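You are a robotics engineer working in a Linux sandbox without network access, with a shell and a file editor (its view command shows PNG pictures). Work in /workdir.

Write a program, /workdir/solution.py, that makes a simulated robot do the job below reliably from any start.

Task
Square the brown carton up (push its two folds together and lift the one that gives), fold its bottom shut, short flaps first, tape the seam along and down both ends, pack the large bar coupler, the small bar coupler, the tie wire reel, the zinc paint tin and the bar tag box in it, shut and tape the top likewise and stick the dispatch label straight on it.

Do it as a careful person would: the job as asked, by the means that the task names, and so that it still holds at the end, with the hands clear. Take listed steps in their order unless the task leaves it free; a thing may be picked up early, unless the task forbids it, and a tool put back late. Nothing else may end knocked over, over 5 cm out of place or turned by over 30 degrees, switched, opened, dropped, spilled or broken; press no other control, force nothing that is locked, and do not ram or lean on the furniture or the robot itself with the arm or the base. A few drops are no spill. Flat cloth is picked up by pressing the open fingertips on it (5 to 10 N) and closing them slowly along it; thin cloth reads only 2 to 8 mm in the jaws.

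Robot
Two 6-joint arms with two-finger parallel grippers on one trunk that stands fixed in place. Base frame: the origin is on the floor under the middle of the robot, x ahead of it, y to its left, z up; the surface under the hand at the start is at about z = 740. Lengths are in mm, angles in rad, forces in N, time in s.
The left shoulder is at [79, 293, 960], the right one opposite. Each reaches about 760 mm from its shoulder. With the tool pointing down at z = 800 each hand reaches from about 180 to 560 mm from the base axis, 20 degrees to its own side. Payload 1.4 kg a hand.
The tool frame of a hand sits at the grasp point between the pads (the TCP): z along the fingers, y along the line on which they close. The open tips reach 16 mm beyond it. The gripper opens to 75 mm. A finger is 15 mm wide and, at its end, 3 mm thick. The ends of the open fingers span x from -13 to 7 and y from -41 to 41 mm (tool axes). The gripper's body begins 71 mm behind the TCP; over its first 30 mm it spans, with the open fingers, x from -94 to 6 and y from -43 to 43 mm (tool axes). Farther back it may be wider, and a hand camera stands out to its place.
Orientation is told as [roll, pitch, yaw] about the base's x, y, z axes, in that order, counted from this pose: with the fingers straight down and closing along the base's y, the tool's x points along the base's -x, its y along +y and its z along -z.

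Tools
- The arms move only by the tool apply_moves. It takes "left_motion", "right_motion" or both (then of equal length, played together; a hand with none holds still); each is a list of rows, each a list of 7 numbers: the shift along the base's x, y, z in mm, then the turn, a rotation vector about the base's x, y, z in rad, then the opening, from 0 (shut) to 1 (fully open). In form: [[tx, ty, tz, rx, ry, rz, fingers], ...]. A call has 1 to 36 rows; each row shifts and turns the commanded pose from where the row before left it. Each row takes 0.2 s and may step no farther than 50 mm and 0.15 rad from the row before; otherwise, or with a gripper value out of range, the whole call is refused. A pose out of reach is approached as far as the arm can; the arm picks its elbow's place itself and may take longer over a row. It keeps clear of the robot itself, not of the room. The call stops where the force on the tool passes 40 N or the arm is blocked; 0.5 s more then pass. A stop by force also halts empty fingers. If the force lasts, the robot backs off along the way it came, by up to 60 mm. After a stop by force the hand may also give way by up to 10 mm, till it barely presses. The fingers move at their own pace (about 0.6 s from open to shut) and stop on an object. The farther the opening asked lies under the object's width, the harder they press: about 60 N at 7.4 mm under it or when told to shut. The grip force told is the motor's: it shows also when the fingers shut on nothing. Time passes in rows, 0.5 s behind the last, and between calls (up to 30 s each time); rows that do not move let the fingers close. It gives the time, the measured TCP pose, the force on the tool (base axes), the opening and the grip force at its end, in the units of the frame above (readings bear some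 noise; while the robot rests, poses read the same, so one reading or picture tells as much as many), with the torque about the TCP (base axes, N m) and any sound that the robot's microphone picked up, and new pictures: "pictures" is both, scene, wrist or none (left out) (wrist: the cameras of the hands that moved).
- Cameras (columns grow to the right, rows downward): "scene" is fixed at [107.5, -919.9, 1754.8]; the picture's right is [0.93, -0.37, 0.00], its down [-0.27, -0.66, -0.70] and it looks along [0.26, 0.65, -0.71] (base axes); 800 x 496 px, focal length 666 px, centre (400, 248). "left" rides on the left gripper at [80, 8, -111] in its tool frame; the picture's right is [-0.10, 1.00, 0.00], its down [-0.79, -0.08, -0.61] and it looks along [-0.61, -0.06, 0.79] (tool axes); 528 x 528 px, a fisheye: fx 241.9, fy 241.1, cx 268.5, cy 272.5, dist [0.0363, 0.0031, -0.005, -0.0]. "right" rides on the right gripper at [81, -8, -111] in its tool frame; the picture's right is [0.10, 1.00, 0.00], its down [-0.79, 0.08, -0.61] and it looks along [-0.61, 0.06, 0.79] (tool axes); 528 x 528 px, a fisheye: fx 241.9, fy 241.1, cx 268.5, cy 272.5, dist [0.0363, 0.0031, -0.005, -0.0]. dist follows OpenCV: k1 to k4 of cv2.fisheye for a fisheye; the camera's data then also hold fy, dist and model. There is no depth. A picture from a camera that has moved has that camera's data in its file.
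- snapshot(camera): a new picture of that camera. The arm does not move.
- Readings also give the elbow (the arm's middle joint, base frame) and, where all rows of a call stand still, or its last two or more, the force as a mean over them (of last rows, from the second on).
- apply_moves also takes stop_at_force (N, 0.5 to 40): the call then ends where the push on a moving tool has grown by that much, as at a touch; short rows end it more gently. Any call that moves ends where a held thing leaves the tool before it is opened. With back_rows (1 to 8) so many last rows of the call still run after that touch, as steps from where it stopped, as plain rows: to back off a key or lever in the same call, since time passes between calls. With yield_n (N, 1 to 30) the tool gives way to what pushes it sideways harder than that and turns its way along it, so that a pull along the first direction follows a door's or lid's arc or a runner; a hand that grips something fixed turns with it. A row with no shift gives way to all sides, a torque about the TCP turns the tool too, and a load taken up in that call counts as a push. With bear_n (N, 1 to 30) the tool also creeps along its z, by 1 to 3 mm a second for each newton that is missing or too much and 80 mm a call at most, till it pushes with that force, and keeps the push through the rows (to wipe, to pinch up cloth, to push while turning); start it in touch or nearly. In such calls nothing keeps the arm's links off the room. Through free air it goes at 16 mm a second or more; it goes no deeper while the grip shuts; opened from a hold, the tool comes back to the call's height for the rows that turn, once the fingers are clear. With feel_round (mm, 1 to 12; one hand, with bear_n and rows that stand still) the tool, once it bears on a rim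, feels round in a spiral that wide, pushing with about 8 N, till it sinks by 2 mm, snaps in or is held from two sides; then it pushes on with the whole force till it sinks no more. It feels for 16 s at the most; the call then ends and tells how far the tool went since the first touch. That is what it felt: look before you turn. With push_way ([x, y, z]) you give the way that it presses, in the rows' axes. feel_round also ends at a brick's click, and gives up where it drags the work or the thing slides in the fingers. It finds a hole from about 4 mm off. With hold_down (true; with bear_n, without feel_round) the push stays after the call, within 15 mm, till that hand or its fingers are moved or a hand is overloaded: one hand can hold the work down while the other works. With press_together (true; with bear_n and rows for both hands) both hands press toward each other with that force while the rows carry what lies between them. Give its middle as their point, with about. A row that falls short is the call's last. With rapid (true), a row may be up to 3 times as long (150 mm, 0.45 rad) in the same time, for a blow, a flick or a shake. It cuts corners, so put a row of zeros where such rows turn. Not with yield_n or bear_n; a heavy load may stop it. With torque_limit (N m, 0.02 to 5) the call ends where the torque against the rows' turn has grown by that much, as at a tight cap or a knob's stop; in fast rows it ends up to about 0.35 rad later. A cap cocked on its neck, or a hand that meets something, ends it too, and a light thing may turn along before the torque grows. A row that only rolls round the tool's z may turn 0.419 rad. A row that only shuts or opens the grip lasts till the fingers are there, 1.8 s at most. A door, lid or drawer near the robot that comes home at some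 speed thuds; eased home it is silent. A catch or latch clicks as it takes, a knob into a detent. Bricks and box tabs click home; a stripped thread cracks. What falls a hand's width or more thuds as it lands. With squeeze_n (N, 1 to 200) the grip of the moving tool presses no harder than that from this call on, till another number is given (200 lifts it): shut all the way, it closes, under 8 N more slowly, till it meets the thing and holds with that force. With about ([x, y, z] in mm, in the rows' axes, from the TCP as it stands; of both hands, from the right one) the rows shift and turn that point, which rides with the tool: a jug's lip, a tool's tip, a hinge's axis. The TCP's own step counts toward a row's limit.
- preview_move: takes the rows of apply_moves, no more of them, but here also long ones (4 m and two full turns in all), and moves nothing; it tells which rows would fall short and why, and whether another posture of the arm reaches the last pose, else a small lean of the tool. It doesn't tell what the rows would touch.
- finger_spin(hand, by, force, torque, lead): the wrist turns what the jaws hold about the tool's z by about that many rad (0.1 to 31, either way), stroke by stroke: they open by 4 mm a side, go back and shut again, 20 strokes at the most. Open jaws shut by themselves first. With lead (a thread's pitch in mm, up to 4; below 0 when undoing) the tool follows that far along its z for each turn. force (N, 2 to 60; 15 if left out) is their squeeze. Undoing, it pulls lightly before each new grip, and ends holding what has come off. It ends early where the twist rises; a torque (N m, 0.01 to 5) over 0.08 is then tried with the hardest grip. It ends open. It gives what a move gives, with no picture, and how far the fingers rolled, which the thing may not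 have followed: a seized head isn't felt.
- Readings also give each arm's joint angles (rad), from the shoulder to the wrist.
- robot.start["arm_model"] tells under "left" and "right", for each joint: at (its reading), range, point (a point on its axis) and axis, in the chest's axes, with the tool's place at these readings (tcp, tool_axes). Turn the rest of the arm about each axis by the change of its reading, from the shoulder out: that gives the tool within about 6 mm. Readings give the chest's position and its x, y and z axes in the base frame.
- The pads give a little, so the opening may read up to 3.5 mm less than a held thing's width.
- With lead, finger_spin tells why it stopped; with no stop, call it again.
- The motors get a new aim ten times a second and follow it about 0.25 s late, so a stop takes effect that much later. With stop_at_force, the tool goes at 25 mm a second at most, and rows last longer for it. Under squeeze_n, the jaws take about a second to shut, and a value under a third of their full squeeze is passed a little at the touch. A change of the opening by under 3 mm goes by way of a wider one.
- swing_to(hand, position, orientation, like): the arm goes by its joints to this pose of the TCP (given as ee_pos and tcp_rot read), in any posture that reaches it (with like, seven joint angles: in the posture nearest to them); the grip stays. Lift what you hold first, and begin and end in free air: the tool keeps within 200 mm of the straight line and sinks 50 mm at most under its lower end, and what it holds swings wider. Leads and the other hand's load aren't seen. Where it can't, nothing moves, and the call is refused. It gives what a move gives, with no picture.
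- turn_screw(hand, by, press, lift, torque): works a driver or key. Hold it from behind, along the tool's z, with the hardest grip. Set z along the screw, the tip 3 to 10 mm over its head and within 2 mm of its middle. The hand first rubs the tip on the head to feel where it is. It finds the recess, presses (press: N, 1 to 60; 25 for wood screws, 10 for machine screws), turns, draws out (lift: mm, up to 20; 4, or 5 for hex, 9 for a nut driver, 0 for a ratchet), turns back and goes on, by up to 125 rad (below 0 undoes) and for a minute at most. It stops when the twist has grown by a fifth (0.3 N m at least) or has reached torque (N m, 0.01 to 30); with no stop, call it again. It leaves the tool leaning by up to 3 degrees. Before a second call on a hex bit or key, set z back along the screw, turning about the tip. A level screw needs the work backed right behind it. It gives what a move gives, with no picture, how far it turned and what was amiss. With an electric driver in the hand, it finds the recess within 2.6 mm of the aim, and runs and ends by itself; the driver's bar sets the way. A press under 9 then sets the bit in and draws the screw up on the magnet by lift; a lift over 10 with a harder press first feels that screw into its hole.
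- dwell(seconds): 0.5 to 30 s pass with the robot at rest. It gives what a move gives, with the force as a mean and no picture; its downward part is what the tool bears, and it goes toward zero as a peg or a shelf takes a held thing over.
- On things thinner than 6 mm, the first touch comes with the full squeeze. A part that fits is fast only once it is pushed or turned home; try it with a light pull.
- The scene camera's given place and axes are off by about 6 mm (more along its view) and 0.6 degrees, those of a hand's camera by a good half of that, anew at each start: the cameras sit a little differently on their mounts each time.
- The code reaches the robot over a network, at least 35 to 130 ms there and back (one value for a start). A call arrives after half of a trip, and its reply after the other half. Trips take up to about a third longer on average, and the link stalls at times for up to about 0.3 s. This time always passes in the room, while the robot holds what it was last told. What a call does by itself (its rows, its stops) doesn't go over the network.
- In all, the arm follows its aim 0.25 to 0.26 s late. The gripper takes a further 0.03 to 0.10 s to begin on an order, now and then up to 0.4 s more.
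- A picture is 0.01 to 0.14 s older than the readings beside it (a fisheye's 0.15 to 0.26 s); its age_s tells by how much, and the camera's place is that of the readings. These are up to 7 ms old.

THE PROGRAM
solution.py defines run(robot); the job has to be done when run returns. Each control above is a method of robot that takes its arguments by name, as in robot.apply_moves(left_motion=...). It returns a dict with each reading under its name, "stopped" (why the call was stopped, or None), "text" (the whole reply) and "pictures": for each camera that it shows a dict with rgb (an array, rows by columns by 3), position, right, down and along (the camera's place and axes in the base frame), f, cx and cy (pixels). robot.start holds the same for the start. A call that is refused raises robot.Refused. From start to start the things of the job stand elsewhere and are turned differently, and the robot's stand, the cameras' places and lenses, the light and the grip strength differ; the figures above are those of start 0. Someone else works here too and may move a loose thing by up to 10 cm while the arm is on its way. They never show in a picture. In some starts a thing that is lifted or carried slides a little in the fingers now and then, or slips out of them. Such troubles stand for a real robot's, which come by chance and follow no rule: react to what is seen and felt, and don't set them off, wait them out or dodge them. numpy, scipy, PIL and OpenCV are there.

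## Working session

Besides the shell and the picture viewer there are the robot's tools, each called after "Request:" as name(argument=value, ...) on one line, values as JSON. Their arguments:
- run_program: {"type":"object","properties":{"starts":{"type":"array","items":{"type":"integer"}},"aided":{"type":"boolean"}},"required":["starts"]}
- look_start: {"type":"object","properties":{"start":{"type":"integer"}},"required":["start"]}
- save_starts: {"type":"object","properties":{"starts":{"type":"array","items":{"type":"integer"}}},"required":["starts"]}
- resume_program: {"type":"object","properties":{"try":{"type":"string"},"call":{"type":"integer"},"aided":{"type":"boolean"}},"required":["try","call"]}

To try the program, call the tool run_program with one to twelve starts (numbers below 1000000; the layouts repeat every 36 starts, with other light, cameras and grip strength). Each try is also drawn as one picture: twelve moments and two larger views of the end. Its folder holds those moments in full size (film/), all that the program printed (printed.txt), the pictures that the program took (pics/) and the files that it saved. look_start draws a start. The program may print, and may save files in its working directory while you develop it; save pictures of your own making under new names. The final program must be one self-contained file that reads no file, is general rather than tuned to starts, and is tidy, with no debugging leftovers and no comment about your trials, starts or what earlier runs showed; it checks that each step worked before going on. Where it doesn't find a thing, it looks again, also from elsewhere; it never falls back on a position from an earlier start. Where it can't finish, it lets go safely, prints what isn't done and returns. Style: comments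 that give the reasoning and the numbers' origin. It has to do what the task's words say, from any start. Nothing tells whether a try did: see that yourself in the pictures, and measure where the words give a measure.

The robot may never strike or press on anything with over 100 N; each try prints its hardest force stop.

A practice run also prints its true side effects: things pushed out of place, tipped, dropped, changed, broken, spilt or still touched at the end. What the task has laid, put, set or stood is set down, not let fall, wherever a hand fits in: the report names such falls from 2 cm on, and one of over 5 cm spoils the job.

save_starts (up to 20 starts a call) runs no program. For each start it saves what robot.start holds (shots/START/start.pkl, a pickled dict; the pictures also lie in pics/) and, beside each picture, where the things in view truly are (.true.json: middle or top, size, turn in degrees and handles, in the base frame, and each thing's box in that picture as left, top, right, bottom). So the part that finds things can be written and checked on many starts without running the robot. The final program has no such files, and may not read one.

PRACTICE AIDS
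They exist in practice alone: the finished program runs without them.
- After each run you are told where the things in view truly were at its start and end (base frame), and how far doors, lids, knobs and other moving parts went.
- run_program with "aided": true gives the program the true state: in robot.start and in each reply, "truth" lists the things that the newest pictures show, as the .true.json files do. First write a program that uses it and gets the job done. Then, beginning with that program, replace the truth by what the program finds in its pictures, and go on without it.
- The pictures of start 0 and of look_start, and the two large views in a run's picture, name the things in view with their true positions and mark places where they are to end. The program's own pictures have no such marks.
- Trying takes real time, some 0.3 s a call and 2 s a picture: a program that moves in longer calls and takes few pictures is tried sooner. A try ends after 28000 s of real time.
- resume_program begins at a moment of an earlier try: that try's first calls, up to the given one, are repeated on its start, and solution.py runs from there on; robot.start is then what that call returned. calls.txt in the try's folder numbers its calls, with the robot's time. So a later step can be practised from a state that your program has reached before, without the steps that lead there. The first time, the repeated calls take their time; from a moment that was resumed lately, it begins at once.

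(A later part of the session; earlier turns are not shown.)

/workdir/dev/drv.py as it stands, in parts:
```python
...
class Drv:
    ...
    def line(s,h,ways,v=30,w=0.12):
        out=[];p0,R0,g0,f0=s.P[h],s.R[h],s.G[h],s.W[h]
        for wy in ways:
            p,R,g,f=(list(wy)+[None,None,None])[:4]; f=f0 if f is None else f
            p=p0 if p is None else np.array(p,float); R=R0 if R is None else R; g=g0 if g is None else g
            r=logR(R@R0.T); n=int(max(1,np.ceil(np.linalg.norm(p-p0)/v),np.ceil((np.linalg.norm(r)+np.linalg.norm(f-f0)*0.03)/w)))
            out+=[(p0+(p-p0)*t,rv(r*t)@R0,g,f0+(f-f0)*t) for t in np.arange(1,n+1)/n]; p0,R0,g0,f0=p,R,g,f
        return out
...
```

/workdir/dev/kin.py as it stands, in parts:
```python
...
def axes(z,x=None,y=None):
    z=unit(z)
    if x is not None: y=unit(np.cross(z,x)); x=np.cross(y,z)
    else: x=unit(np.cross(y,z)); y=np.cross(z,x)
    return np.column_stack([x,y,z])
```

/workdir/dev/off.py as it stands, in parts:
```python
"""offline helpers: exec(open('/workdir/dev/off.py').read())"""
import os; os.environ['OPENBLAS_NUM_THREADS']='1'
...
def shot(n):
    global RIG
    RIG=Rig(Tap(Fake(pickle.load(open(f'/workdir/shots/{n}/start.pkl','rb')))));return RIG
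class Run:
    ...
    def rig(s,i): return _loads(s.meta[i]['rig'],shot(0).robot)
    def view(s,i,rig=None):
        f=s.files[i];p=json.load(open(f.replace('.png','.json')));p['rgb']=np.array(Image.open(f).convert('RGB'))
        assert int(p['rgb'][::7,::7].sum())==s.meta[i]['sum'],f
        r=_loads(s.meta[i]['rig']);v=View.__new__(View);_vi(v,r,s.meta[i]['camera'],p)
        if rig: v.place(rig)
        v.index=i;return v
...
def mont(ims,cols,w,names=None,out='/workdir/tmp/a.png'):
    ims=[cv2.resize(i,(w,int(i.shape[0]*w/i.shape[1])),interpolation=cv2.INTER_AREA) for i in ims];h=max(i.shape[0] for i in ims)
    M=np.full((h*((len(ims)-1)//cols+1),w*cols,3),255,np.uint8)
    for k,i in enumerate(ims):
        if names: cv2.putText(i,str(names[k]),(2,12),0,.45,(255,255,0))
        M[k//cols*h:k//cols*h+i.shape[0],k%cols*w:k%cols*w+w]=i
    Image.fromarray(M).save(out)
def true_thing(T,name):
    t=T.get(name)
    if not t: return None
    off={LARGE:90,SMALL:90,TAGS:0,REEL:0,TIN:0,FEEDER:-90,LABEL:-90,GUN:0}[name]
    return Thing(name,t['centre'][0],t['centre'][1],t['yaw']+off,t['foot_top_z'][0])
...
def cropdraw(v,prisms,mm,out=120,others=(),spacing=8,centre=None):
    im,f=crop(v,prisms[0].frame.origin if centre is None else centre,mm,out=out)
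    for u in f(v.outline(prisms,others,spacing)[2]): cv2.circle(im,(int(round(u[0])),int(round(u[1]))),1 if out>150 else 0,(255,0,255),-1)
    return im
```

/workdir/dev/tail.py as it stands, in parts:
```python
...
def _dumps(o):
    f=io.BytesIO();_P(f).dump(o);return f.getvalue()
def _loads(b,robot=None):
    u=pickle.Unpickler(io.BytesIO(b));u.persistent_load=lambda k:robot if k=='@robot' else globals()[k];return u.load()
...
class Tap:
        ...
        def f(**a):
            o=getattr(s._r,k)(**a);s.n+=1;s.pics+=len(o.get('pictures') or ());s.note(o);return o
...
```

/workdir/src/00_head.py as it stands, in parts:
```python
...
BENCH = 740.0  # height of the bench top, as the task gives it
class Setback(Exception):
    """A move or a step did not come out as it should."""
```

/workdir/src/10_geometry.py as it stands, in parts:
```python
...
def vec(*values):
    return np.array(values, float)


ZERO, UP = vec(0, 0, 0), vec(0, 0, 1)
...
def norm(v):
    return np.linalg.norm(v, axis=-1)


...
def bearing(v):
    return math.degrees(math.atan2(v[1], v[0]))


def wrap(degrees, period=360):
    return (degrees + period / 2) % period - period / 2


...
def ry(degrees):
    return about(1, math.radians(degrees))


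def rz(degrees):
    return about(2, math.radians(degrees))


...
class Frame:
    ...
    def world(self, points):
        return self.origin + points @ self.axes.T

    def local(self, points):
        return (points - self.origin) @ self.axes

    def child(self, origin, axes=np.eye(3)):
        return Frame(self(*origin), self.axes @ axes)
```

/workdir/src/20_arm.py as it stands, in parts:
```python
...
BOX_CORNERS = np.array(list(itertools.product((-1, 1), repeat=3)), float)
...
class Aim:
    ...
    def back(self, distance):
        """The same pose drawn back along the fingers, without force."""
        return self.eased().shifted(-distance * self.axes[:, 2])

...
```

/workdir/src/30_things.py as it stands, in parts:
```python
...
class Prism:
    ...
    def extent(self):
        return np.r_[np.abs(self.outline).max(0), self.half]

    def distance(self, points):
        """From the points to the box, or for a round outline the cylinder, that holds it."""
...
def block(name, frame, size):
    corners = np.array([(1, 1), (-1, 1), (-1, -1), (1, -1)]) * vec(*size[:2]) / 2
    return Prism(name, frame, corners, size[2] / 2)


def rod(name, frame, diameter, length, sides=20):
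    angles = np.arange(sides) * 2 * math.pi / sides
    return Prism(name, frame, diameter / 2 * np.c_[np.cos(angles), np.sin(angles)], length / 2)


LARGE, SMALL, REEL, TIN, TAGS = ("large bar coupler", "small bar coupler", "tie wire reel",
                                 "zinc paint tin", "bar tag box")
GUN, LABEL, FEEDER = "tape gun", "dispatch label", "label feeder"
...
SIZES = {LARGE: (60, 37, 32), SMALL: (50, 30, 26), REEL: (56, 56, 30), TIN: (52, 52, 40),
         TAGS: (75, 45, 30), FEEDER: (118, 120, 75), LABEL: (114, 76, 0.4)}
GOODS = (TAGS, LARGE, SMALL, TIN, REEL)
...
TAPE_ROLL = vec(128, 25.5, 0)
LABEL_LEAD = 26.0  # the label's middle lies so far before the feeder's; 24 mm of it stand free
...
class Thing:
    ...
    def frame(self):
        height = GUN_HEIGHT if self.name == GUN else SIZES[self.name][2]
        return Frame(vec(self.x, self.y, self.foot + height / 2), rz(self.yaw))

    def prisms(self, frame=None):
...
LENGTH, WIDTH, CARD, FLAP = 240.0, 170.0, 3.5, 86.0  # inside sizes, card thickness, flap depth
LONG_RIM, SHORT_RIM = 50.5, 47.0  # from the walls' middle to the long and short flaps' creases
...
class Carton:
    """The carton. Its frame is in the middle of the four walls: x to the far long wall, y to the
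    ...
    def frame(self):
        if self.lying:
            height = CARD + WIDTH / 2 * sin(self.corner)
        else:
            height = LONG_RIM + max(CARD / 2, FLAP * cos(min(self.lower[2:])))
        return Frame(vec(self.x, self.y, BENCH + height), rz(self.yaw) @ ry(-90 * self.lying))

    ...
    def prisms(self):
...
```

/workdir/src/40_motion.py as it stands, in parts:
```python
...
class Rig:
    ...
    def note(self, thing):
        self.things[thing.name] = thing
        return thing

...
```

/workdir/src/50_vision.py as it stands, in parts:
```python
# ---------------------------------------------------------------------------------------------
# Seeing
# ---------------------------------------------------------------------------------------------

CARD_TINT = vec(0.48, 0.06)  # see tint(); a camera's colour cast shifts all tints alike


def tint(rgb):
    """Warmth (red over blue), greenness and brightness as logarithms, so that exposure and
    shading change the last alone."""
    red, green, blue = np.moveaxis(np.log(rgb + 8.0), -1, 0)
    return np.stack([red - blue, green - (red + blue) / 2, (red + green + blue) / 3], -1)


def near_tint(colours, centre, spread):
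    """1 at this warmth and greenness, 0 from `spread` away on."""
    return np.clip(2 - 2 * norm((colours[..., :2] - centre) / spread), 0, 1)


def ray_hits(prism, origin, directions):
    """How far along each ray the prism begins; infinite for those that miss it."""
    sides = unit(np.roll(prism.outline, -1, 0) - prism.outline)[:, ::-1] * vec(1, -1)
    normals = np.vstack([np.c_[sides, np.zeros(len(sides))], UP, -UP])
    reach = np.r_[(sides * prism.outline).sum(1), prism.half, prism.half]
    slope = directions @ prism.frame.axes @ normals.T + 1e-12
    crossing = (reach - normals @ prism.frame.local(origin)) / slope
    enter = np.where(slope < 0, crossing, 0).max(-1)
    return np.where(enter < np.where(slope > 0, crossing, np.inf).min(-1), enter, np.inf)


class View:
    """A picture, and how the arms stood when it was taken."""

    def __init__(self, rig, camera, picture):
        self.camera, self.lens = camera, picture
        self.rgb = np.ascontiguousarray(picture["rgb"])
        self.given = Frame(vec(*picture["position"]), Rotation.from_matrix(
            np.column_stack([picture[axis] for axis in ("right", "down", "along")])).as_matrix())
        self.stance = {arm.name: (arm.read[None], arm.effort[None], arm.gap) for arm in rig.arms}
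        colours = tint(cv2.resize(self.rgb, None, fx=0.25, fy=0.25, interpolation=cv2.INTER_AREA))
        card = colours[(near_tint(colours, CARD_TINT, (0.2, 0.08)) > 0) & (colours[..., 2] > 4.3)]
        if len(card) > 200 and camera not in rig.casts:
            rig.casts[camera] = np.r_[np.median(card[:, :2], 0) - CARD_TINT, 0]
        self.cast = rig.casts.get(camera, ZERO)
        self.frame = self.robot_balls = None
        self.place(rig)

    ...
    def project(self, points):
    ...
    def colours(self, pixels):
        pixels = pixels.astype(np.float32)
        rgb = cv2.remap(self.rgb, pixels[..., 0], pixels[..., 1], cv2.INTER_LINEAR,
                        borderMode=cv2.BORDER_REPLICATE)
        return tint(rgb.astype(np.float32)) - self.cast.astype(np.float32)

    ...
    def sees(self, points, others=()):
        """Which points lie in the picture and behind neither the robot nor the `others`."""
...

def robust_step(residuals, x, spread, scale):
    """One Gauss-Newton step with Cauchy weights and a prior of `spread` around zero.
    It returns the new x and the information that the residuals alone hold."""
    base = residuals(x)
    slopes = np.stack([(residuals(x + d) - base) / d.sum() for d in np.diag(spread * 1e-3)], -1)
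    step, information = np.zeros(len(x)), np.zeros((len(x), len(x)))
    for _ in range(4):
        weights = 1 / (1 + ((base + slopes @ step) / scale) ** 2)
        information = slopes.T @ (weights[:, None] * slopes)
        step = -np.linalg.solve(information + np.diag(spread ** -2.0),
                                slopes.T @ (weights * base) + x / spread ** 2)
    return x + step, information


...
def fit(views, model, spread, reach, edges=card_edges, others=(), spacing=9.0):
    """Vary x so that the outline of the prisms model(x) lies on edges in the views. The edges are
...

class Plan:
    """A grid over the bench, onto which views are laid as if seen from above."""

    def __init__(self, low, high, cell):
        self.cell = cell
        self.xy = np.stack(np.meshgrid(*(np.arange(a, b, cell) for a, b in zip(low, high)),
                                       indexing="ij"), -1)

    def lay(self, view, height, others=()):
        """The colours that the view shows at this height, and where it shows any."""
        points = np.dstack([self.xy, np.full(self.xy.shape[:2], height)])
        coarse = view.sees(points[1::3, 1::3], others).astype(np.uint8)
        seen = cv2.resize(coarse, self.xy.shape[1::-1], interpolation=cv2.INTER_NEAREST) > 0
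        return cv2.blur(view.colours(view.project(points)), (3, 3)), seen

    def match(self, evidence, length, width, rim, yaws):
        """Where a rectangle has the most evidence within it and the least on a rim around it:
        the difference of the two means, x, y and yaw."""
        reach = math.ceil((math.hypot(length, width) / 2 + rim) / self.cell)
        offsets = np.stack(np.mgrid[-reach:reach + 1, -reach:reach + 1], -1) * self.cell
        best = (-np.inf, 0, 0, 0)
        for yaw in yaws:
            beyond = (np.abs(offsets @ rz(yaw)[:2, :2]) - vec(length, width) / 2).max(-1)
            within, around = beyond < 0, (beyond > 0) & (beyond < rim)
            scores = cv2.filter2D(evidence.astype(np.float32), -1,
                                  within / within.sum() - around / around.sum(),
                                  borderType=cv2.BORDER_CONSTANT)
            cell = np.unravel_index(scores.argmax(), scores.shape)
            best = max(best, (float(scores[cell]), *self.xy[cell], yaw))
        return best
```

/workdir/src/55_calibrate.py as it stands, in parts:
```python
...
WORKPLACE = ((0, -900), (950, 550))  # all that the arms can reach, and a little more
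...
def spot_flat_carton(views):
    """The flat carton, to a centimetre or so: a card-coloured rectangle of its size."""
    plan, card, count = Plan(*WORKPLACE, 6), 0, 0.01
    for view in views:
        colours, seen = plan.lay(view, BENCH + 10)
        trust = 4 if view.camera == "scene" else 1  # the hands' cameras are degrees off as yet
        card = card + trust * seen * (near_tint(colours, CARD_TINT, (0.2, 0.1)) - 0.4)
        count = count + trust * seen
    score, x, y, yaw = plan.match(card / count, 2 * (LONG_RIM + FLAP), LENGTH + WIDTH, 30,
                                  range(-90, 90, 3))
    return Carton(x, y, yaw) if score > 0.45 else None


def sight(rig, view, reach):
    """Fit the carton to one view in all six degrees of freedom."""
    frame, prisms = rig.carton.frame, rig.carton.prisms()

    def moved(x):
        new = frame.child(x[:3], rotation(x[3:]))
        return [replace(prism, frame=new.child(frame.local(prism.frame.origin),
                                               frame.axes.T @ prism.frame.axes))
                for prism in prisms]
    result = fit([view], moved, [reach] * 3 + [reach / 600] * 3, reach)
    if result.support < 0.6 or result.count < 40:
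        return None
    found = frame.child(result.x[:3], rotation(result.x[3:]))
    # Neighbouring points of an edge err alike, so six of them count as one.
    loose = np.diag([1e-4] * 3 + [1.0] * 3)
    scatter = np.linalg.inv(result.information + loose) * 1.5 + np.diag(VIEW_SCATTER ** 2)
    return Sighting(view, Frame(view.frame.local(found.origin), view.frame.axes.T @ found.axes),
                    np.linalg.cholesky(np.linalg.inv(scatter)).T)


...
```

```bash
cd /workdir; for p in 20 21 22 23 24 25; do echo "#### p$p"; cat dev/p$p.py; done; tail -30 dev/drv.py
```

```text
#### p20
N=Ry(-90)@DOWN
def exp(d):
    B,Y=frame(d,[455,-164,927,8.])
    def P(s,a,g,F=0,o=0,r=62):
        R=Y@Ry(-s*a)@Rz(-90)@Ry(-90+(12 if s>0 else 0))@DOWN; p=B(s*(87-r*sn(a)),92+o,r*cs(a))
        h=B(s*87,40,0)-at(p,R)
        return (at(p,R),R,g,W((0,0,-F),R@TIP)+np.r_[0,0,0,Y@[0,-s*min(a/60,1)*.5*(F>0),0]])
    def go(*w,v=12): mv(d,list(w),v=v);print('      T',d.o['left_ft_torque']);lw(d)
    d.play({'right':d.line('right',[wn('right',B(-20,-160,60),Rz(65)@Ry(-50)@DOWN),wn('right',B(-20,-230,60),Rz(40)@Ry(-50)@DOWN)]),'left':d.line('left',[wp(B(-20,150,62),d.R['left']),P(-1,0,.6,0,55)],20)})
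    for s in(-1,1):
        go(P(s,0,.6,0,55),P(s,0,.6),P(s,0,.6),P(s,0,.6),P(s,0,0),P(s,0,0),P(s,0,0),P(s,0,0),v=20)
        a0=0
        for a in(30,60,70,80): go(*[P(s,x,0,5.5) for x in np.linspace(a0,a,5)]);a0=a
        go(P(s,65,0,3),P(s,45,0,0),P(s,45,.35),P(s,45,.35),P(s,45,.35),P(s,45,.35,0,55))
        B,Y=frame(d,[455,-164,927,8.])
    RL=Y@Rz(-90)@Ry(-45)@DOWN;RR=d.R['right']
    go(wn('left',B(0,140,90),RL,g=1),wn('left',B(0,75,80),RL,g=1),wn('left',B(0,75,55),RL,g=1),v=20)
    go(*[wn('left',B(0,75,2+68*cs(a)),RL,(0,0,-(a-45)/45*8),(87-68*sn(a))/37.5) for a in range(50,91,5)])
    d.snap('left')
    need(d,lambda:ang(d,'back bottom flap')>80 and ang(d,'front bottom flap')>80)
    G=Rz(-158)@DOWN
    d.jgo('right',[400,-420,1000],RR)
    d.jgo('right',[464,-595,860],G,.7)
    d.go('right',[464,-595,760],v=15)
    d.go('right',g=0);wait(d,1)
    d.go('right',[464,-595,850],v=10)
    d.jgo('right',[500,-560,1030],Rx(-70)@N);d.snap('right');lw(d)
#### p21
N=Ry(-90)@DOWN
ROL=np.array([185,34,-7.]); COM=np.array([62,-15,0.])
C0=np.array([459,-167.5,929]);Y=Rz(9)
def gp(y,z,psi,fy=0,fz=0,x=0):
    R=Y@Rx(psi-90)@N
    return (C0+Y@[x,y,z]-R@ROL,R,0,W([0,0,4.0],R@COM)+W(Y@[0,fy,fz],R@ROL))
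def G(d,*w,v=8,pic=True):
    o=d.play({'right':d.line('right',list(w),v)});need(d,lambda:not o['stopped'])
    p,R=d.pose('right'); print('     roller',I(Y.T@(p+R@ROL-C0)),'T',d.o['right_ft_torque'],'lF',I(d.o['left_wrist_force']))
    if pic: lw(d); print('     ',[(t['name'],t['centre'],t.get('size')) for t in d.log[-1].get('truth',[]) if 'tape' in t['name'] and 'gun' not in t['name']])
def exp(d):
    B=lambda *p:C0+Y@np.array(p,float)
    G(d,gp(-300,-20,70),gp(-190,-60,108),gp(-145,-60,108),v=25,pic=False)
    G(d,gp(-134,-60,108),gp(-132,-60,108,3),gp(-132,-60,108,3,.5),gp(-132,-12,108,3,.7),v=5,pic=False)
    G(d,gp(-132,-4,106,1.2,.7),*[gp(-120-12*cs(a),12*sn(a),105-a*.1,cs(a)+.7*sn(a),.7*cs(a)-sn(a)) for a in(0,15,30,45,60,75,90)],gp(-112,12,95,.7,-1),v=4,pic=False)
    G(d,gp(-105,12,95,.7,-3),gp(10,12,90,.7,-3),v=6)
    RL=Y@Rz(-90)@Ry(-45)@DOWN;R2=Y@Rz(-115)@Ry(-55)@DOWN
    mv(d,[wn('left',B(0,68,2),RL,g=.55),wn('left',B(10,90,25),RL,g=.55)],v=10);lw(d)
    mv(d,[wn('left',B(68,100,20),R2),wn('left',B(68,100,2),R2),wn('left',B(68,100,0),R2,(0,0,-7))],v=10);lw(d);print(d.R['left'])
    G(d,gp(20,12,60,.7,-3),gp(40,12,25,.7,-3),gp(110,12,20,.7,-3),v=6);d.snap('left')
    G(d,gp(118,12,20,.7,-1.2),*[gp(122+12*sn(a),12*cs(a),20,.7*cs(a)-sn(a),-.7*sn(a)-cs(a)) for a in(0,15,30,45,60,75,90)],gp(134,-8,20,-1,-.7),v=4,pic=False)
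    G(d,gp(134,-15,20,-3,-.7),gp(134,-60,20,-3,-.7),v=5);d.snap('left')
    G(d,gp(134,-60,45,-3,-.7),v=5)
    G(d,gp(145,-60,45),gp(200,-50,45),v=8)
    G(d,gp(200,40,45),gp(0,70,80),gp(-250,40,90),v=20);d.snap('left')
#### p22
N=Ry(-90)@DOWN
ROL=np.array([185,34,-7.]); COM=np.array([62,-15,0.])
C0=np.array([459,-167.5,929]);Y=Rz(9)
def gp(y,z,psi,fy=0,fz=0,x=0):
    R=Y@Rx(psi-90)@N
    return (C0+Y@[x,y,z]-R@ROL,R,0,W([0,0,4.0],R@COM)+W(Y@[0,fy,fz],R@ROL))
def G(d,*w,v=8,pic=True):
    o=d.play({'right':d.line('right',list(w),v)});need(d,lambda:not o['stopped'])
    p,R=d.pose('right'); print('     roller',I(Y.T@(p+R@ROL-C0)),'T',d.o['right_ft_torque'],'lF',I(d.o['left_wrist_force']))
    if pic: lw(d); print('     ',[(t['name'],t['centre'],t.get('size')) for t in d.log[-1].get('truth',[]) if 'tape' in t['name'] and 'gun' not in t['name']])
def exp(d):
    G(d,gp(-30,70,60),v=10);d.snap('right')
    G(d,gp(-120,100,50),v=10);d.snap('right')
    G(d,gp(-230,60,70),v=10);d.snap('right')
    G(d,gp(-300,-20,70),v=10);d.snap('right')
#### p23
def lab(d,*c):
    d.snap(*c); t=d.T.get('dispatch label',{}); print('    label',{k:v for k,v in t.items() if k not in('name','box')})
def exp(d):
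    R=axes([cs(14),0,-sn(14)],x=[0,1,0])
    RR=Rz(55)@Ry(-35)@DOWN
    d.play({'left':d.jline('left',at([500,70,900],R),R,.3),'right':d.jline('right',at([520,-90,800],RR),RR,1)});lab(d,'left','right')
    mv(d,[wp([525,70,817],R,g=.3)]);lab(d,'left','right')
    mv(d,[wp([566,70,816],R,g=.3)],v=8);lab(d,'left','right')
    mv(d,[wp([566,70,816],R,g=0)]*5);lab(d,'left','right');print(d.o['left_finger_gap'],d.o['left_finger_force'])
    mv(d,[wp([545,70,822],R)],v=4);lab(d,'left','right')
    mv(d,[wp([500,70,835],R)],v=5);lab(d,'left','right')
    mv(d,[wp([460,70,860],R)],v=5);lab(d,'left','right')
    mv(d,[wp([520,70,920],R)],v=10);lab(d,'left','right','scene')
#### p24
def lab(d,*c):
    d.snap(*c); t=d.T.get('dispatch label',{}); print('    label',{k:v for k,v in t.items() if k not in('name','box','size')})
def exp(d):
    R=axes([0,-cs(35),-sn(35)],x=[1,0,0])
    RR=Rz(45)@Ry(-25)@DOWN
    d.play({'right':d.jline('right',at([420,-330,790],RR),RR,0)})
    d.play({'left':d.jline('left',at([460,-140,880],R),R,0)});lab(d,'left','right')
    mv(d,[wp([460,-140,830],R)],v=8);lab(d,'left')
    mv(d,[wp([460,-125,800],R)],v=5);lab(d,'left')
    mv(d,[wp([460,-110,775],R)],v=5);lab(d,'left')
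    mv(d,[wp([460,-105,760],R)],v=5);lab(d,'left','right')
    mv(d,[wp([460,-95,760],R)],v=5);lab(d,'left')
    mv(d,None,[wp([460,-170,790],RR),wp([460,-170,756],RR),wp([460,-170,752],RR,(0,0,-4))],v=10);lab(d,'left')
    mv(d,[wp([460,-95,765],R,g=.2)]*3);lab(d,'left')
    mv(d,[wp([460,-60,780],R,g=.2)],v=5);lab(d,'left')
    mv(d,[wp([460,-40,820],R,g=.2)],v=8);lab(d,'left')
    mv(d,None,[wp([460,-170,790],RR)],v=10);lab(d,'left')
    mv(d,None,[wp([460,-95,790],RR),wp([460,-95,756],RR),wp([460,-95,750],RR,(0,0,-4))],v=10);lab(d,'left')
    mv(d,None,[wp([460,-95,790],RR),wp([420,-230,830],RR)],v=10);lab(d,'left','right')
#### p25
def exp(d):
    t0=time.time()
    z=np.array([cs(40),sn(40),0]); ax=np.array([560,-60,930.])
    def pose(r):
        R=axes(z,x=[0,0,-1])@Rz(r); return ax+44.1*R[:,0],R
    mid=ax-z*90
    v=unit([.5,-.6,-.62]);RL=axes(v,x=[0,0,-1])@Ry(12);cam=mid-v*290
    d.jgo('right',*pose(-110),1)
    d.play({'left':d.jline('left',cam-RL@np.array([80,8,-111.]),RL,0)})
    for g,rs in((1,np.linspace(-110,110,8)),(0,np.linspace(110,-110,8))):
        for r in rs:
            d.play({'right':d.jline('right',*pose(r),g)+[(*pose(r),g,Z6)]*3});d.snap('left')
    print('wall',t0,time.time(),RL.T@unit(mid-cam))
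    d.snap('scene');d.state()
def wp(p,R,F=(0,0,0),g=0): return (at(p,R),R,g,W(F,R@TIP))
def mv(d,l=None,r=None,v=20,**k):
    o=d.play({h:d.line(h,w,v) for h,w in(('left',l),('right',r)) if w},**k);return o
def sn(a): return math.sin(math.radians(a))
def cs(a): return math.cos(math.radians(a))
def I(v): return ','.join(f'{x:.0f}' for x in v)
def cone(s,p,i=32): return Ry(-p)@Rx(s*(90-i))@DOWN
def cen(d,n,df): return np.array(d.T[n]['centre']) if not isinstance(d.r,Fake) else np.array(df,float)
def need(d,ok):
    if not isinstance(d.r,Fake) and not ok(): d.snap('left','right'); raise SystemExit
def ang(d,n): return d.T[n]['now']
def frame(d,df):
    """box frame from truth: origin = middle of the upper rim, x away from robot, y to the left"""
    if isinstance(d.r,Fake): c,yaw=np.array(df[:3],float),df[3]
    else:
        l,r=np.array(d.T['left wall']['centre']),np.array(d.T['right wall']['centre']);c=(l+r)/2+[0,0,51];yaw=math.degrees(math.atan2(r[0]-l[0],l[1]-r[1]))
    print('   frame',c,round(yaw,1))
    return (lambda x,y,z:c+Rz(yaw)@np.array([x,y,z],float)),Rz(yaw)
from scipy.optimize import minimize
def near(h,p,R,m=.15,t=TIP):
    def mg(v):
        Q=rv(v)@R; P=p-Q@t
        if ik(h,P,Q) is None:
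            w=P-HAND*Q[:,2]-CRANK*Q[:,0]-[60,300*SIDE[h],CHEST]; return -.3-np.linalg.norm(w)/500
        return margin(h,P,Q)
    if mg(np.zeros(3))>=m: return R
    r=minimize(lambda v:v@v+10*max(0,m-mg(v)),np.zeros(3),method='Nelder-Mead',options=dict(initial_simplex=np.r_[np.zeros((1,3)),np.eye(3)*.3]))
    return rv(r.x)@R
def wn(h,p,R,F=(0,0,0),g=0): return wp(p,near(h,np.array(p,float),R,.25),F,g)
```

```bash
cd /workdir; cat > tmp/t2.py <<'E'
exec(open('/workdir/dev/off.py').read())
np.set_printoptions(precision=2)
D={}
for n in range(4):
    r=Run(f'051_start{n}');rig=_loads(r.log['cps'][1][2],shot(0).robot)
    vs=[r.view(i,rig) for i in range(len(r.meta))]
    th={k:true_thing(r.log['truth'],k) for k in GOODS+(FEEDER,LABEL)}
    c=rig.carton
    G=np.array([(c.x+x,c.y+y,BENCH) for x in range(-120,200,20) for y in range(-300,500,20)],float)
    B={}
    for v in vs:
        oth=c.prisms()+[p for t in th.values() for p in t.prisms()]
        s=v.sees(G,oth)
        if s.sum()<20: continue
        col=v.colours(v.project(G[s])[None])[0];b=np.median(col,0);B.setdefault(v.camera,[]).append(np.r_[b,1.48*np.median(np.abs(col-b),0)])
        for k,t in th.items():
            L,W_,_=SIZES[k];P=t.frame.world(np.array([(x*L,y*W_,0.3) for x in np.linspace(-.35,.35,9) for y in np.linspace(-.35,.35,9)]))
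            if v.sees(P,[p for p in oth if p.name not in(k,LABEL)]).all() and norm(v.frame.origin-P[0])<600:
                D.setdefault(k,[]).append(cv2.blur(v.colours(v.project(P).reshape(9,9,2)),(2,2)).reshape(-1,3)-b)
    for k,b in B.items(): print(n,k,rig.casts[k][:2],np.mean(b,0),np.std(b,0)[:3])
ims=[]
for k,d in D.items():
    d=np.vstack(d);im=np.full((400,300,3),255,np.uint8)
    for x in(-1,0,1): cv2.line(im,(int(120+x*90),0),(int(120+x*90),400),(200,200,255))
    for y in(20,70,120,170,230,300,370): cv2.line(im,(0,y),(300,y),(200,200,255))
    for w,g,b in d:
        im[int(np.clip(120-g*100,0,199)),int(np.clip(120+w*90,0,299))]=0;im[int(np.clip(300-b*70,200,399)),int(np.clip(120+w*90,0,299))]=(200,0,0)
    cv2.putText(im,k,(5,195),0,.5,(0,100,0));ims.append(im)
mont(ims,7,260)
print(np.percentile([np.median(d,0) for d in D[LARGE]],[5,25,50,75,95],axis=0))
E
python3 tmp/t2.py 2>&1 | grep -v -i warn
```

```text
0 scene [0.05 0.01] [-0.08  0.03  4.94  0.02  0.01  0.13] [0.   0.   0.02]
0 right [0.09 0.01] [-0.08  0.03  4.86  0.01  0.01  0.09] [0.   0.   0.05]
0 left [0.05 0.  ] [-0.08  0.03  4.97  0.02  0.01  0.11] [0.01 0.   0.06]
1 scene [-0.02 -0.  ] [-0.08  0.03  4.81  0.01  0.01  0.11] [0.   0.   0.04]
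1 right [ 0.11 -0.02] [-0.08  0.03  4.95  0.01  0.01  0.09] [0.   0.   0.06]
1 left [-0.03 -0.01] [-0.08  0.03  4.83  0.02  0.01  0.11] [0.01 0.   0.07]
2 scene [-0.02 -0.01] [-0.08  0.03  4.88  0.01  0.01  0.1 ] [0.   0.   0.01]
2 right [-0.01 -0.  ] [-0.07  0.03  5.02  0.01  0.01  0.09] [0.   0.   0.04]
2 left [ 0.04 -0.03] [-0.07  0.03  4.94  0.02  0.01  0.1 ] [0.02 0.   0.05]
3 scene [-0.03 -0.  ] [-0.08  0.03  4.84  0.02  0.01  0.13] [0.   0.   0.03]
3 right [-0.12  0.  ] [-0.09  0.03  4.85  0.01  0.    0.09] [0.   0.   0.08]
3 left [-0.05  0.01] [-0.08  0.03  4.82  0.01  0.01  0.11] [0.01 0.   0.05]
[[ 0.06 -0.03 -0.49]
 [ 0.08 -0.02 -0.27]
 [ 0.09 -0.01 -0.12]
 [ 0.1  -0.01  0.05]
 [ 0.18  0.    0.46]]
```

View /workdir/tmp/a.png

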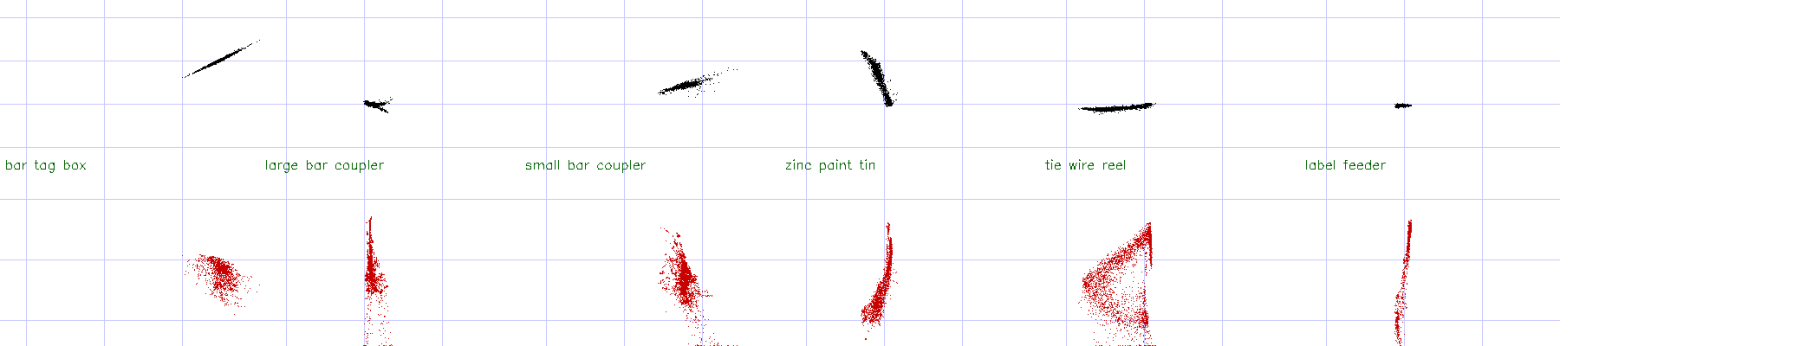

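```bash
cd /workdir; python3 - <<'E'
import re
s=open('src/50_vision.py').read()
s=s.replace('''CARD_TINT = vec(0.48, 0.06)  # see tint(); a camera's colour cast shifts all tints alike
''','''# Warmth and greenness (see tint) of each material, and how far they stray. A camera's colour
# cast shifts all tints alike; it is measured on the card and taken off.
TINTS = {"card": ((0.48, 0.06), (0.2, 0.1)), "bench": ((-0.085, 0.03), (0.075, 0.06)),
         "yellow": ((1.35, 0.52), (0.6, 0.3)), "brass": ((0.72, 0.25), (0.38, 0.15)),
         "blue": ((-0.7, -0.02), (0.5, 0.15)), "green": ((-0.25, 0.45), (0.3, 0.36)),
         "steel": ((0.06, 0.005), (0.135, 0.09)), "red": ((0.95, -0.38), (0.6, 0.28)),
         "tape": ((1.0, 0.13), (0.45, 0.15)), "grey": ((-0.07, 0.01), (0.24, 0.1))}
''')
s=s.replace('''def near_tint(colours, centre, spread):
    """1 at this warmth and greenness, 0 from `spread` away on."""
    return np.clip(2 - 2 * norm((colours[..., :2] - centre) / spread), 0, 1)
''','''def likeness(colours, material):
    """From 0 to 1, how much the colours look like the material. Brightness is counted from the
    bench's, and matters for black and white alone."""
    if material == "black":
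        return likeness(colours, "grey") * np.clip(-4 * colours[..., 2] - 1.6, 0, 1)
    if material == "white":
        return likeness(colours, "steel") * np.clip(5 * colours[..., 2], 0, 1)
    centre, spread = TINTS[material]
    return np.clip(2 - 2 * norm((colours[..., :2] - centre) / spread), 0, 1)
''')
s=s.replace('''        card = colours[(near_tint(colours, CARD_TINT, (0.2, 0.08)) > 0) & (colours[..., 2] > 4.3)]
        if len(card) > 200 and camera not in rig.casts:
            rig.casts[camera] = np.r_[np.median(card[:, :2], 0) - CARD_TINT, 0]
        self.cast = rig.casts.get(camera, ZERO)
''','''        card = colours[(likeness(colours, "card") > 0.2) & (colours[..., 2] > 4.3)]
        if len(card) > rig.casts.get(camera, (200,))[0]:  # the more card in view, the surer
            rig.casts[camera] = len(card), np.median(card[:, :2], 0) - TINTS["card"][0]
        self.cast = np.r_[rig.casts.get(camera, (0, (0, 0)))[1], 0]
        bench = colours[(likeness(colours - self.cast, "bench") > 0.9) & (colours[..., 2] > 4.3)]
        self.cast[2] = np.median(bench[:, 2]) if len(bench) > 200 else 4.9
''')
s=s.replace("self.cast = np.r_[rig.casts.get(camera, (0, (0, 0)))[1], 0]","self.cast = vec(*rig.casts.get(camera, (0, (0, 0)))[1], 0)")
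s=s.replace('''def robust_step(''','''def any_edges(colours):
    """The same for a step of any kind. Steps of tint count more, as shadows make none."""
    return norm(gaussian_filter1d(colours, 1.6, axis=1, order=1) * vec(2, 3, 1)) / 0.025


def robust_step(''')
s=s[:s.index('class Plan:')]+'''class Plan:
    """A grid over the bench, onto which views are laid as if seen from above."""

    def __init__(self, views, low, high, cell, others=()):
        self.views, self.cell, self.others = views, cell, others
        self.xy = np.stack(np.meshgrid(*(np.arange(a, b, cell) for a, b in zip(low, high)),
                                       indexing="ij"), -1)

    def evidence(self, height, *materials):
        """For each cell, the share of the views that show one of the materials at this height.
        Near and steep views count most."""
        points = np.dstack([self.xy, np.full(self.xy.shape[:2], height)])
        coarse, total, weights = points[1::3, 1::3], 0, 1e-6
        for view in self.views:
            rays = view.frame.origin - coarse
            weight = view.sees(coarse, self.others) * np.clip(
                view.lens["f"] * rays[..., 2] / norm(rays) ** 2, 0, 0.6) ** 2
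            weight = cv2.resize(weight, self.xy.shape[1::-1], interpolation=cv2.INTER_NEAREST)
            colours = cv2.blur(view.colours(view.project(points)), (2, 2), anchor=(0, 0))
            colours = cv2.blur(colours, (2, 2), anchor=(1, 1))
            total = total + weight * np.max([likeness(colours, m) for m in materials], 0)
            weights = weights + weight
        return total / weights

    def match(self, patches, yaws, allowed=True):
        """Where a pattern fits best. Each patch is a prism, placed about the origin, and the
        materials that are to show within it but not on a rim around it.
        It returns the score (1 at best), x, y and yaw."""
        layers = []
        for prism, *materials in patches:
            rim = min(30, 0.5 * prism.extent[:2].min())
            reach = (norm(prism.frame.origin[:2]) + norm(prism.extent[:2]) + rim) // self.cell + 1
            offsets = np.stack(np.mgrid[-reach:reach + 1, -reach:reach + 1], -1) * self.cell
            height = prism.frame.origin[2]
            layers.append((prism, rim, np.dstack([offsets, np.full(offsets.shape[:2], height)]),
                           self.evidence(height, *materials).astype(np.float32)))
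        best = (-np.inf, 0, 0, 0)
        for yaw in yaws:
            scores = 0
            for prism, rim, offsets, evidence in layers:
                beyond = prism.distance(offsets @ rz(yaw))
                within = np.clip(0.5 - beyond / self.cell, 0, 1)
                around = (1 - within) * (beyond < rim)
                scores = scores + allowed / len(layers) * cv2.filter2D(
                    evidence, -1, within / within.sum() - around / around.sum(),
                    borderType=cv2.BORDER_CONSTANT)
            cell = np.unravel_index(scores.argmax(), scores.shape)
            best = max(best, (float(scores[cell]), *self.xy[cell], yaw))
        return best


def patch(height, length, width=None, at=(0, 0)):
    """A level rectangle, or without a width a disc, at this height above the bench."""
    frame = Frame(vec(*at[:2], BENCH + height), np.eye(3))
    return block("", frame, (length, width, 99)) if width else rod("", frame, length, 99)
'''
open('src/50_vision.py','w').write(s)
s=open('src/55_calibrate.py').read()
a=s.index('    plan, card, count');b=s.index('def sight')
s=s[:a]+'''    outline = patch(10, 2 * (LONG_RIM + FLAP), LENGTH + WIDTH)
    score, x, y, yaw = Plan(views, *WORKPLACE, 6).match([(outline, "card")], range(-90, 90, 3))
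    return Carton(x, y, yaw) if score > 0.45 else None


'''+s[b:]
open('src/55_calibrate.py','w').write(s)
open('src/57_survey.py','w').write('''# ---------------------------------------------------------------------------------------------
# Finding the things
# ---------------------------------------------------------------------------------------------

# What each thing looks like from above. A cut at half height lies within the thing's outline
# from wherever it is seen.
PATTERNS = {
    TAGS: [(patch(15, 75, 45), "yellow")],
    SMALL: [(patch(13, 50, 30), "brass")],
    LARGE: [(patch(16, 60, 37), "steel")],
    TIN: [(patch(40, 52), "steel"), (patch(20, 52), "steel", "green"), (patch(5, 52), "green")],
    REEL: [(patch(30, 56), "blue"), (patch(30, 56), "blue", "white")],
    FEEDER: [(patch(37, 118, 120), "black", "white"), (patch(10, 118, 120), "black"),
             (patch(75, 114, 76, (LABEL_LEAD, 0)), "white")],
    GUN: [(patch(29, 128, 24), "red"), (patch(29, 108, at=TAPE_ROLL), "tape", "red")],
}


def find_bench(rig, views):
    """The bench top is the rectangle around the bench-coloured patch that holds the carton."""
    plan = Plan(views, (0, -1100), (1200, 800), 8)
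    bare = (plan.evidence(BENCH, "bench") - plan.evidence(BENCH, "black") > 0.4).astype(np.uint8)
    _, labels = cv2.connectedComponents(cv2.morphologyEx(bare, cv2.MORPH_OPEN, np.ones((3, 3))))
    around = labels[norm(plan.xy - rig.carton.frame.origin[:2]) < 350]
    counts = np.bincount(around[around > 0], minlength=labels.max() + 1)
    if counts.max() < 300:
        raise Setback("the bench is not to be seen")
    cells = plan.xy[counts[labels] > 0.2 * counts.max()]
    (x, y), size, yaw = cv2.minAreaRect(cells.astype(np.float32))
    if size[0] > size[1]:
        size, yaw = size[::-1], yaw + 90
    return block("bench", Frame(vec(x, y, BENCH), rz(wrap(yaw, 180))), (*size, 999))


def find_board(rig, views):
    """The instruction board, 420 by 300 mm, stands behind the carton and leans back."""
    carton = rig.carton
    middle = carton.frame(0, 60, -300)[:2]
    plan = Plan(views, middle - 450, middle + 450, 6)
    score, x, y, yaw = plan.match([(patch(3, 60, 420), "steel", "card")],
                                  carton.yaw + np.arange(-45, 46, 3), norm(plan.xy - middle) < 200)
    foot = Frame(vec(x, y, BENCH), rz(yaw)).child((-30, 0, 0), ry(20))
    return [block("board", foot.child((30, 0, 150)), (60, 440, 320))] if score > 0.15 else []


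def search(rig, views, name, around=None, reach=1000):
    """Look for a thing on the bench. It returns the thing and how well it fits, or None."""
    others = [prism for thing in rig.things.values() if thing.name != name
              for prism in thing.prisms()]
    corners = rig.bench.frame.world(BOX_CORNERS * rig.bench.extent)[:, :2]
    middle = corners.mean(0) if around is None else vec(around.x, around.y)
    span = reach + max(norm(p.frame.origin[:2]) + norm(p.extent[:2]) for p, *_ in PATTERNS[name])
    plan = Plan(views, np.maximum(corners.min(0), middle - span) - 30,
                np.minimum(corners.max(0), middle + span) + 30, 3 if name in GOODS else 5,
                [prism for prism in others if prism.distance(vec(*middle, BENCH)) < span + 250])
    points = np.dstack([plan.xy, np.full(plan.xy.shape[:2], BENCH + 10)])
    allowed = (rig.bench.distance(points) < 0) & (norm(plan.xy - middle) < reach)
    for shape in rig.fixtures:
        if shape.name == "board":
            allowed &= (np.abs(shape.frame.local(points)[..., :2] - (200, 0)) > (240, 230)).any(-1)
    yaws = {REEL: [0], TIN: [0], GUN: range(0, 360, 4), FEEDER: range(0, 360, 5)}
    score, x, y, yaw = plan.match(PATTERNS[name], yaws.get(name, range(0, 180, 6)), allowed)

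    def placed(change):
        return Thing(name, x + change[0], y + change[1], yaw + change[2])
    near = sorted((view for view in views if view.sees(placed(ZERO).frame.origin[None], others)[0]),
                  key=lambda view: norm(view.frame.origin - vec(x, y, BENCH)) / view.lens["f"])
    result = fit(near[:5], lambda change: placed(change).prisms(), (4, 4, 6), 6, any_edges,
                 others, 6.0)
    return placed(result.x), score, result
''')
E
cat > tmp/t2.py <<'E'
exec(open('/workdir/dev/off.py').read())
ims=[]
for n in range(4):
    r=Run(f'051_start{n}');rig=_loads(r.log['cps'][1][2],shot(0).robot);rig.casts={}
    for m in r.meta: g=_loads(m['rig']);g.casts={};m['rig']=_dumps(g)
    vs=[r.view(i,rig) for i in range(25)]
    t=time.time();rig.bench=find_bench(rig,vs);b=rig.bench;print(b.frame.origin-b.extent,b.frame.origin+b.extent,bearing(b.frame.axes[:,0]),time.time()-t)
    rig.fixtures=find_board(rig,vs);b=rig.fixtures[0];print(b.frame(-30,0,-150),bearing(b.frame.axes[:,0]))
    for k in (GUN,FEEDER,TAGS,REEL,TIN,SMALL,LARGE):
        t=time.time();th,sc,f=search(rig,vs,k);rig.note(th);T=true_thing(r.log['truth'],k)
        print('  ',k[:9],'%.2f %.2f'%(sc,f.support),f.count,f.x,vec(th.x-T.x,th.y-T.y,wrap(th.yaw-T.yaw,180 if k!=FEEDER else 360)) if T else vec(th.x,th.y,th.yaw),'%.1f'%(time.time()-t))
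    g=rig.things[GUN];p=g.frame(100,0,0)
    ims+=[cropdraw(v,g.prisms(),170,330,centre=p) for v in sorted([v for v in vs if v.sees(p[None])[0]],key=lambda v:norm(p-v.frame.origin))[:3]]
    ims+=[cropdraw(v,[b],350,330,spacing=15) for v in (vs[0],vs[4])]
mont(ims,5,330)
E
python3 tmp/t2.py 2>&1 | grep -v -i warn
```

```text
[ 272.  -796.   240.5] [ 992.   428.  1239.5] 0.0 0.9409053325653076
[ 654.1 -206.9  740. ] 4.401101461984194
   tape gun 0.48 0.77 576 [ 0.  -5.3  3. ] [ 417.  -556.3   11. ] 2.3
   label fee 0.52 0.74 476 [0.8 3.4 3. ] [ 1.8 -1.6 -0. ] 3.6
   bar tag b 0.57 0.99 245 [2.2 3.  3.1] [ 4.2 -0.  -0.9] 2.7
   tie wire  0.42 0.96 126 [-0.4 -2.1  0. ] [ 2.6 -1.1 28. ] 4.8
   zinc pain 0.54 0.86 161 [ 0.2 -0.2  2.1] [ 4.2 -0.2 13.1] 7.4
   small bar 0.65 1.00 135 [-2.5 -1.8 -2.1] [ 4.5  0.2 -0.1] 2.8
   large bar 0.58 0.86 190 [ 2.8  2.3 -2. ] [ 3.8 -0.7 -1. ] 3.0
[ 168.  -980.   240.5] [1152.   372.  1239.5] 0.0 0.7100498676300049
[ 619.7 -249.3  740. ] -0.314877241429062
   tape gun 0.47 0.51 666 [-0.   2.  -1.3] [ 313.  -598.     2.7] 3.2
   label fee 0.46 0.79 455 [-2.3 -0.7 -0.4] [-5.3 -0.7 -0.4] 5.0
   bar tag b 0.66 0.93 209 [ 1.3  2.7 -0.7] [-1.7  0.7  1.3] 4.2
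   tie wire  0.46 0.97 115 [-1.3  1.6  0. ] [ -3.3   1.6 -84. ] 7.0
   zinc pain 0.55 0.90 168 [ 0.4 -0.6 -2. ] [-2.6  1.4  9. ] 11.6
   small bar 0.67 0.95 147 [-1.1  0.4  3.4] [-3.1  1.4 -0.6] 4.4
   large bar 0.65 0.85 190 [-1.  -3.8  5.1] [-3.   1.2  0.1] 4.4
[ 216.  -836.   240.5] [ 936.   372.  1239.5] 0.0 0.6666889190673828
[ 674.5 -248.1  740. ] -0.2939579837927305
   tape gun 0.49 0.76 743 [-4.6  6.   1.2] [ 366.4 -600.     9.2] 2.3
   label fee 0.48 0.72 430 [-0.   2.1 -0.7] [-0.   1.1 -0.7] 3.5
   bar tag b 0.72 0.85 241 [-1.3  0.4  7.3] [ 0.7  1.4 -0.7] 2.5
   tie wire  0.47 0.96 131 [-1.4 -1.4  2.1] [ 1.6  1.6 -2.9] 4.8
   zinc pain 0.54 0.96 112 [-0.4  0.5 -1.3] [  2.6   0.5 -74.3] 7.3
   small bar 0.66 0.91 150 [ 1.  -1.1 -2.1] [ 1.   1.9 -1.1] 2.7
   large bar 0.68 0.68 186 [ 1.   1.  -0.4] [ 2.   1.  -1.4] 2.7
[ 132.2 -742.7  240.5] [ 892.3  486.7 1239.5] 0.4063462018966674 0.6819171905517578
[ 629.1 -131.3  740. ] -13.891889021833073
   tape gun 0.51 0.74 652 [-4.9  2.5 -2.2] [ 317.9 -497.9    9.8] 2.5
   label fee 0.51 0.70 425 [ 2.2 -0.7 -0.9] [-2.   3.   0.1] 3.8
   bar tag b 0.60 0.86 250 [-2.4 -1.6  4.7] [-0.5  5.  -1.3] 2.9
   tie wire  0.45 0.99 137 [1.3 0.5 3.2] [-1.9  4.1 21.2] 5.3
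   zinc pain 0.54 0.96 170 [ 1.2 -0.9 -3.9] [ 0.   3.7 54.1] 8.1
   small bar 0.63 0.89 140 [-1.5 -0.6  2.6] [ 1.4  5.  -0.4] 3.0
   large bar 0.61 0.83 179 [ 4.   2.8 -0.6] [-2.1  3.4  0.4] 3.0
```

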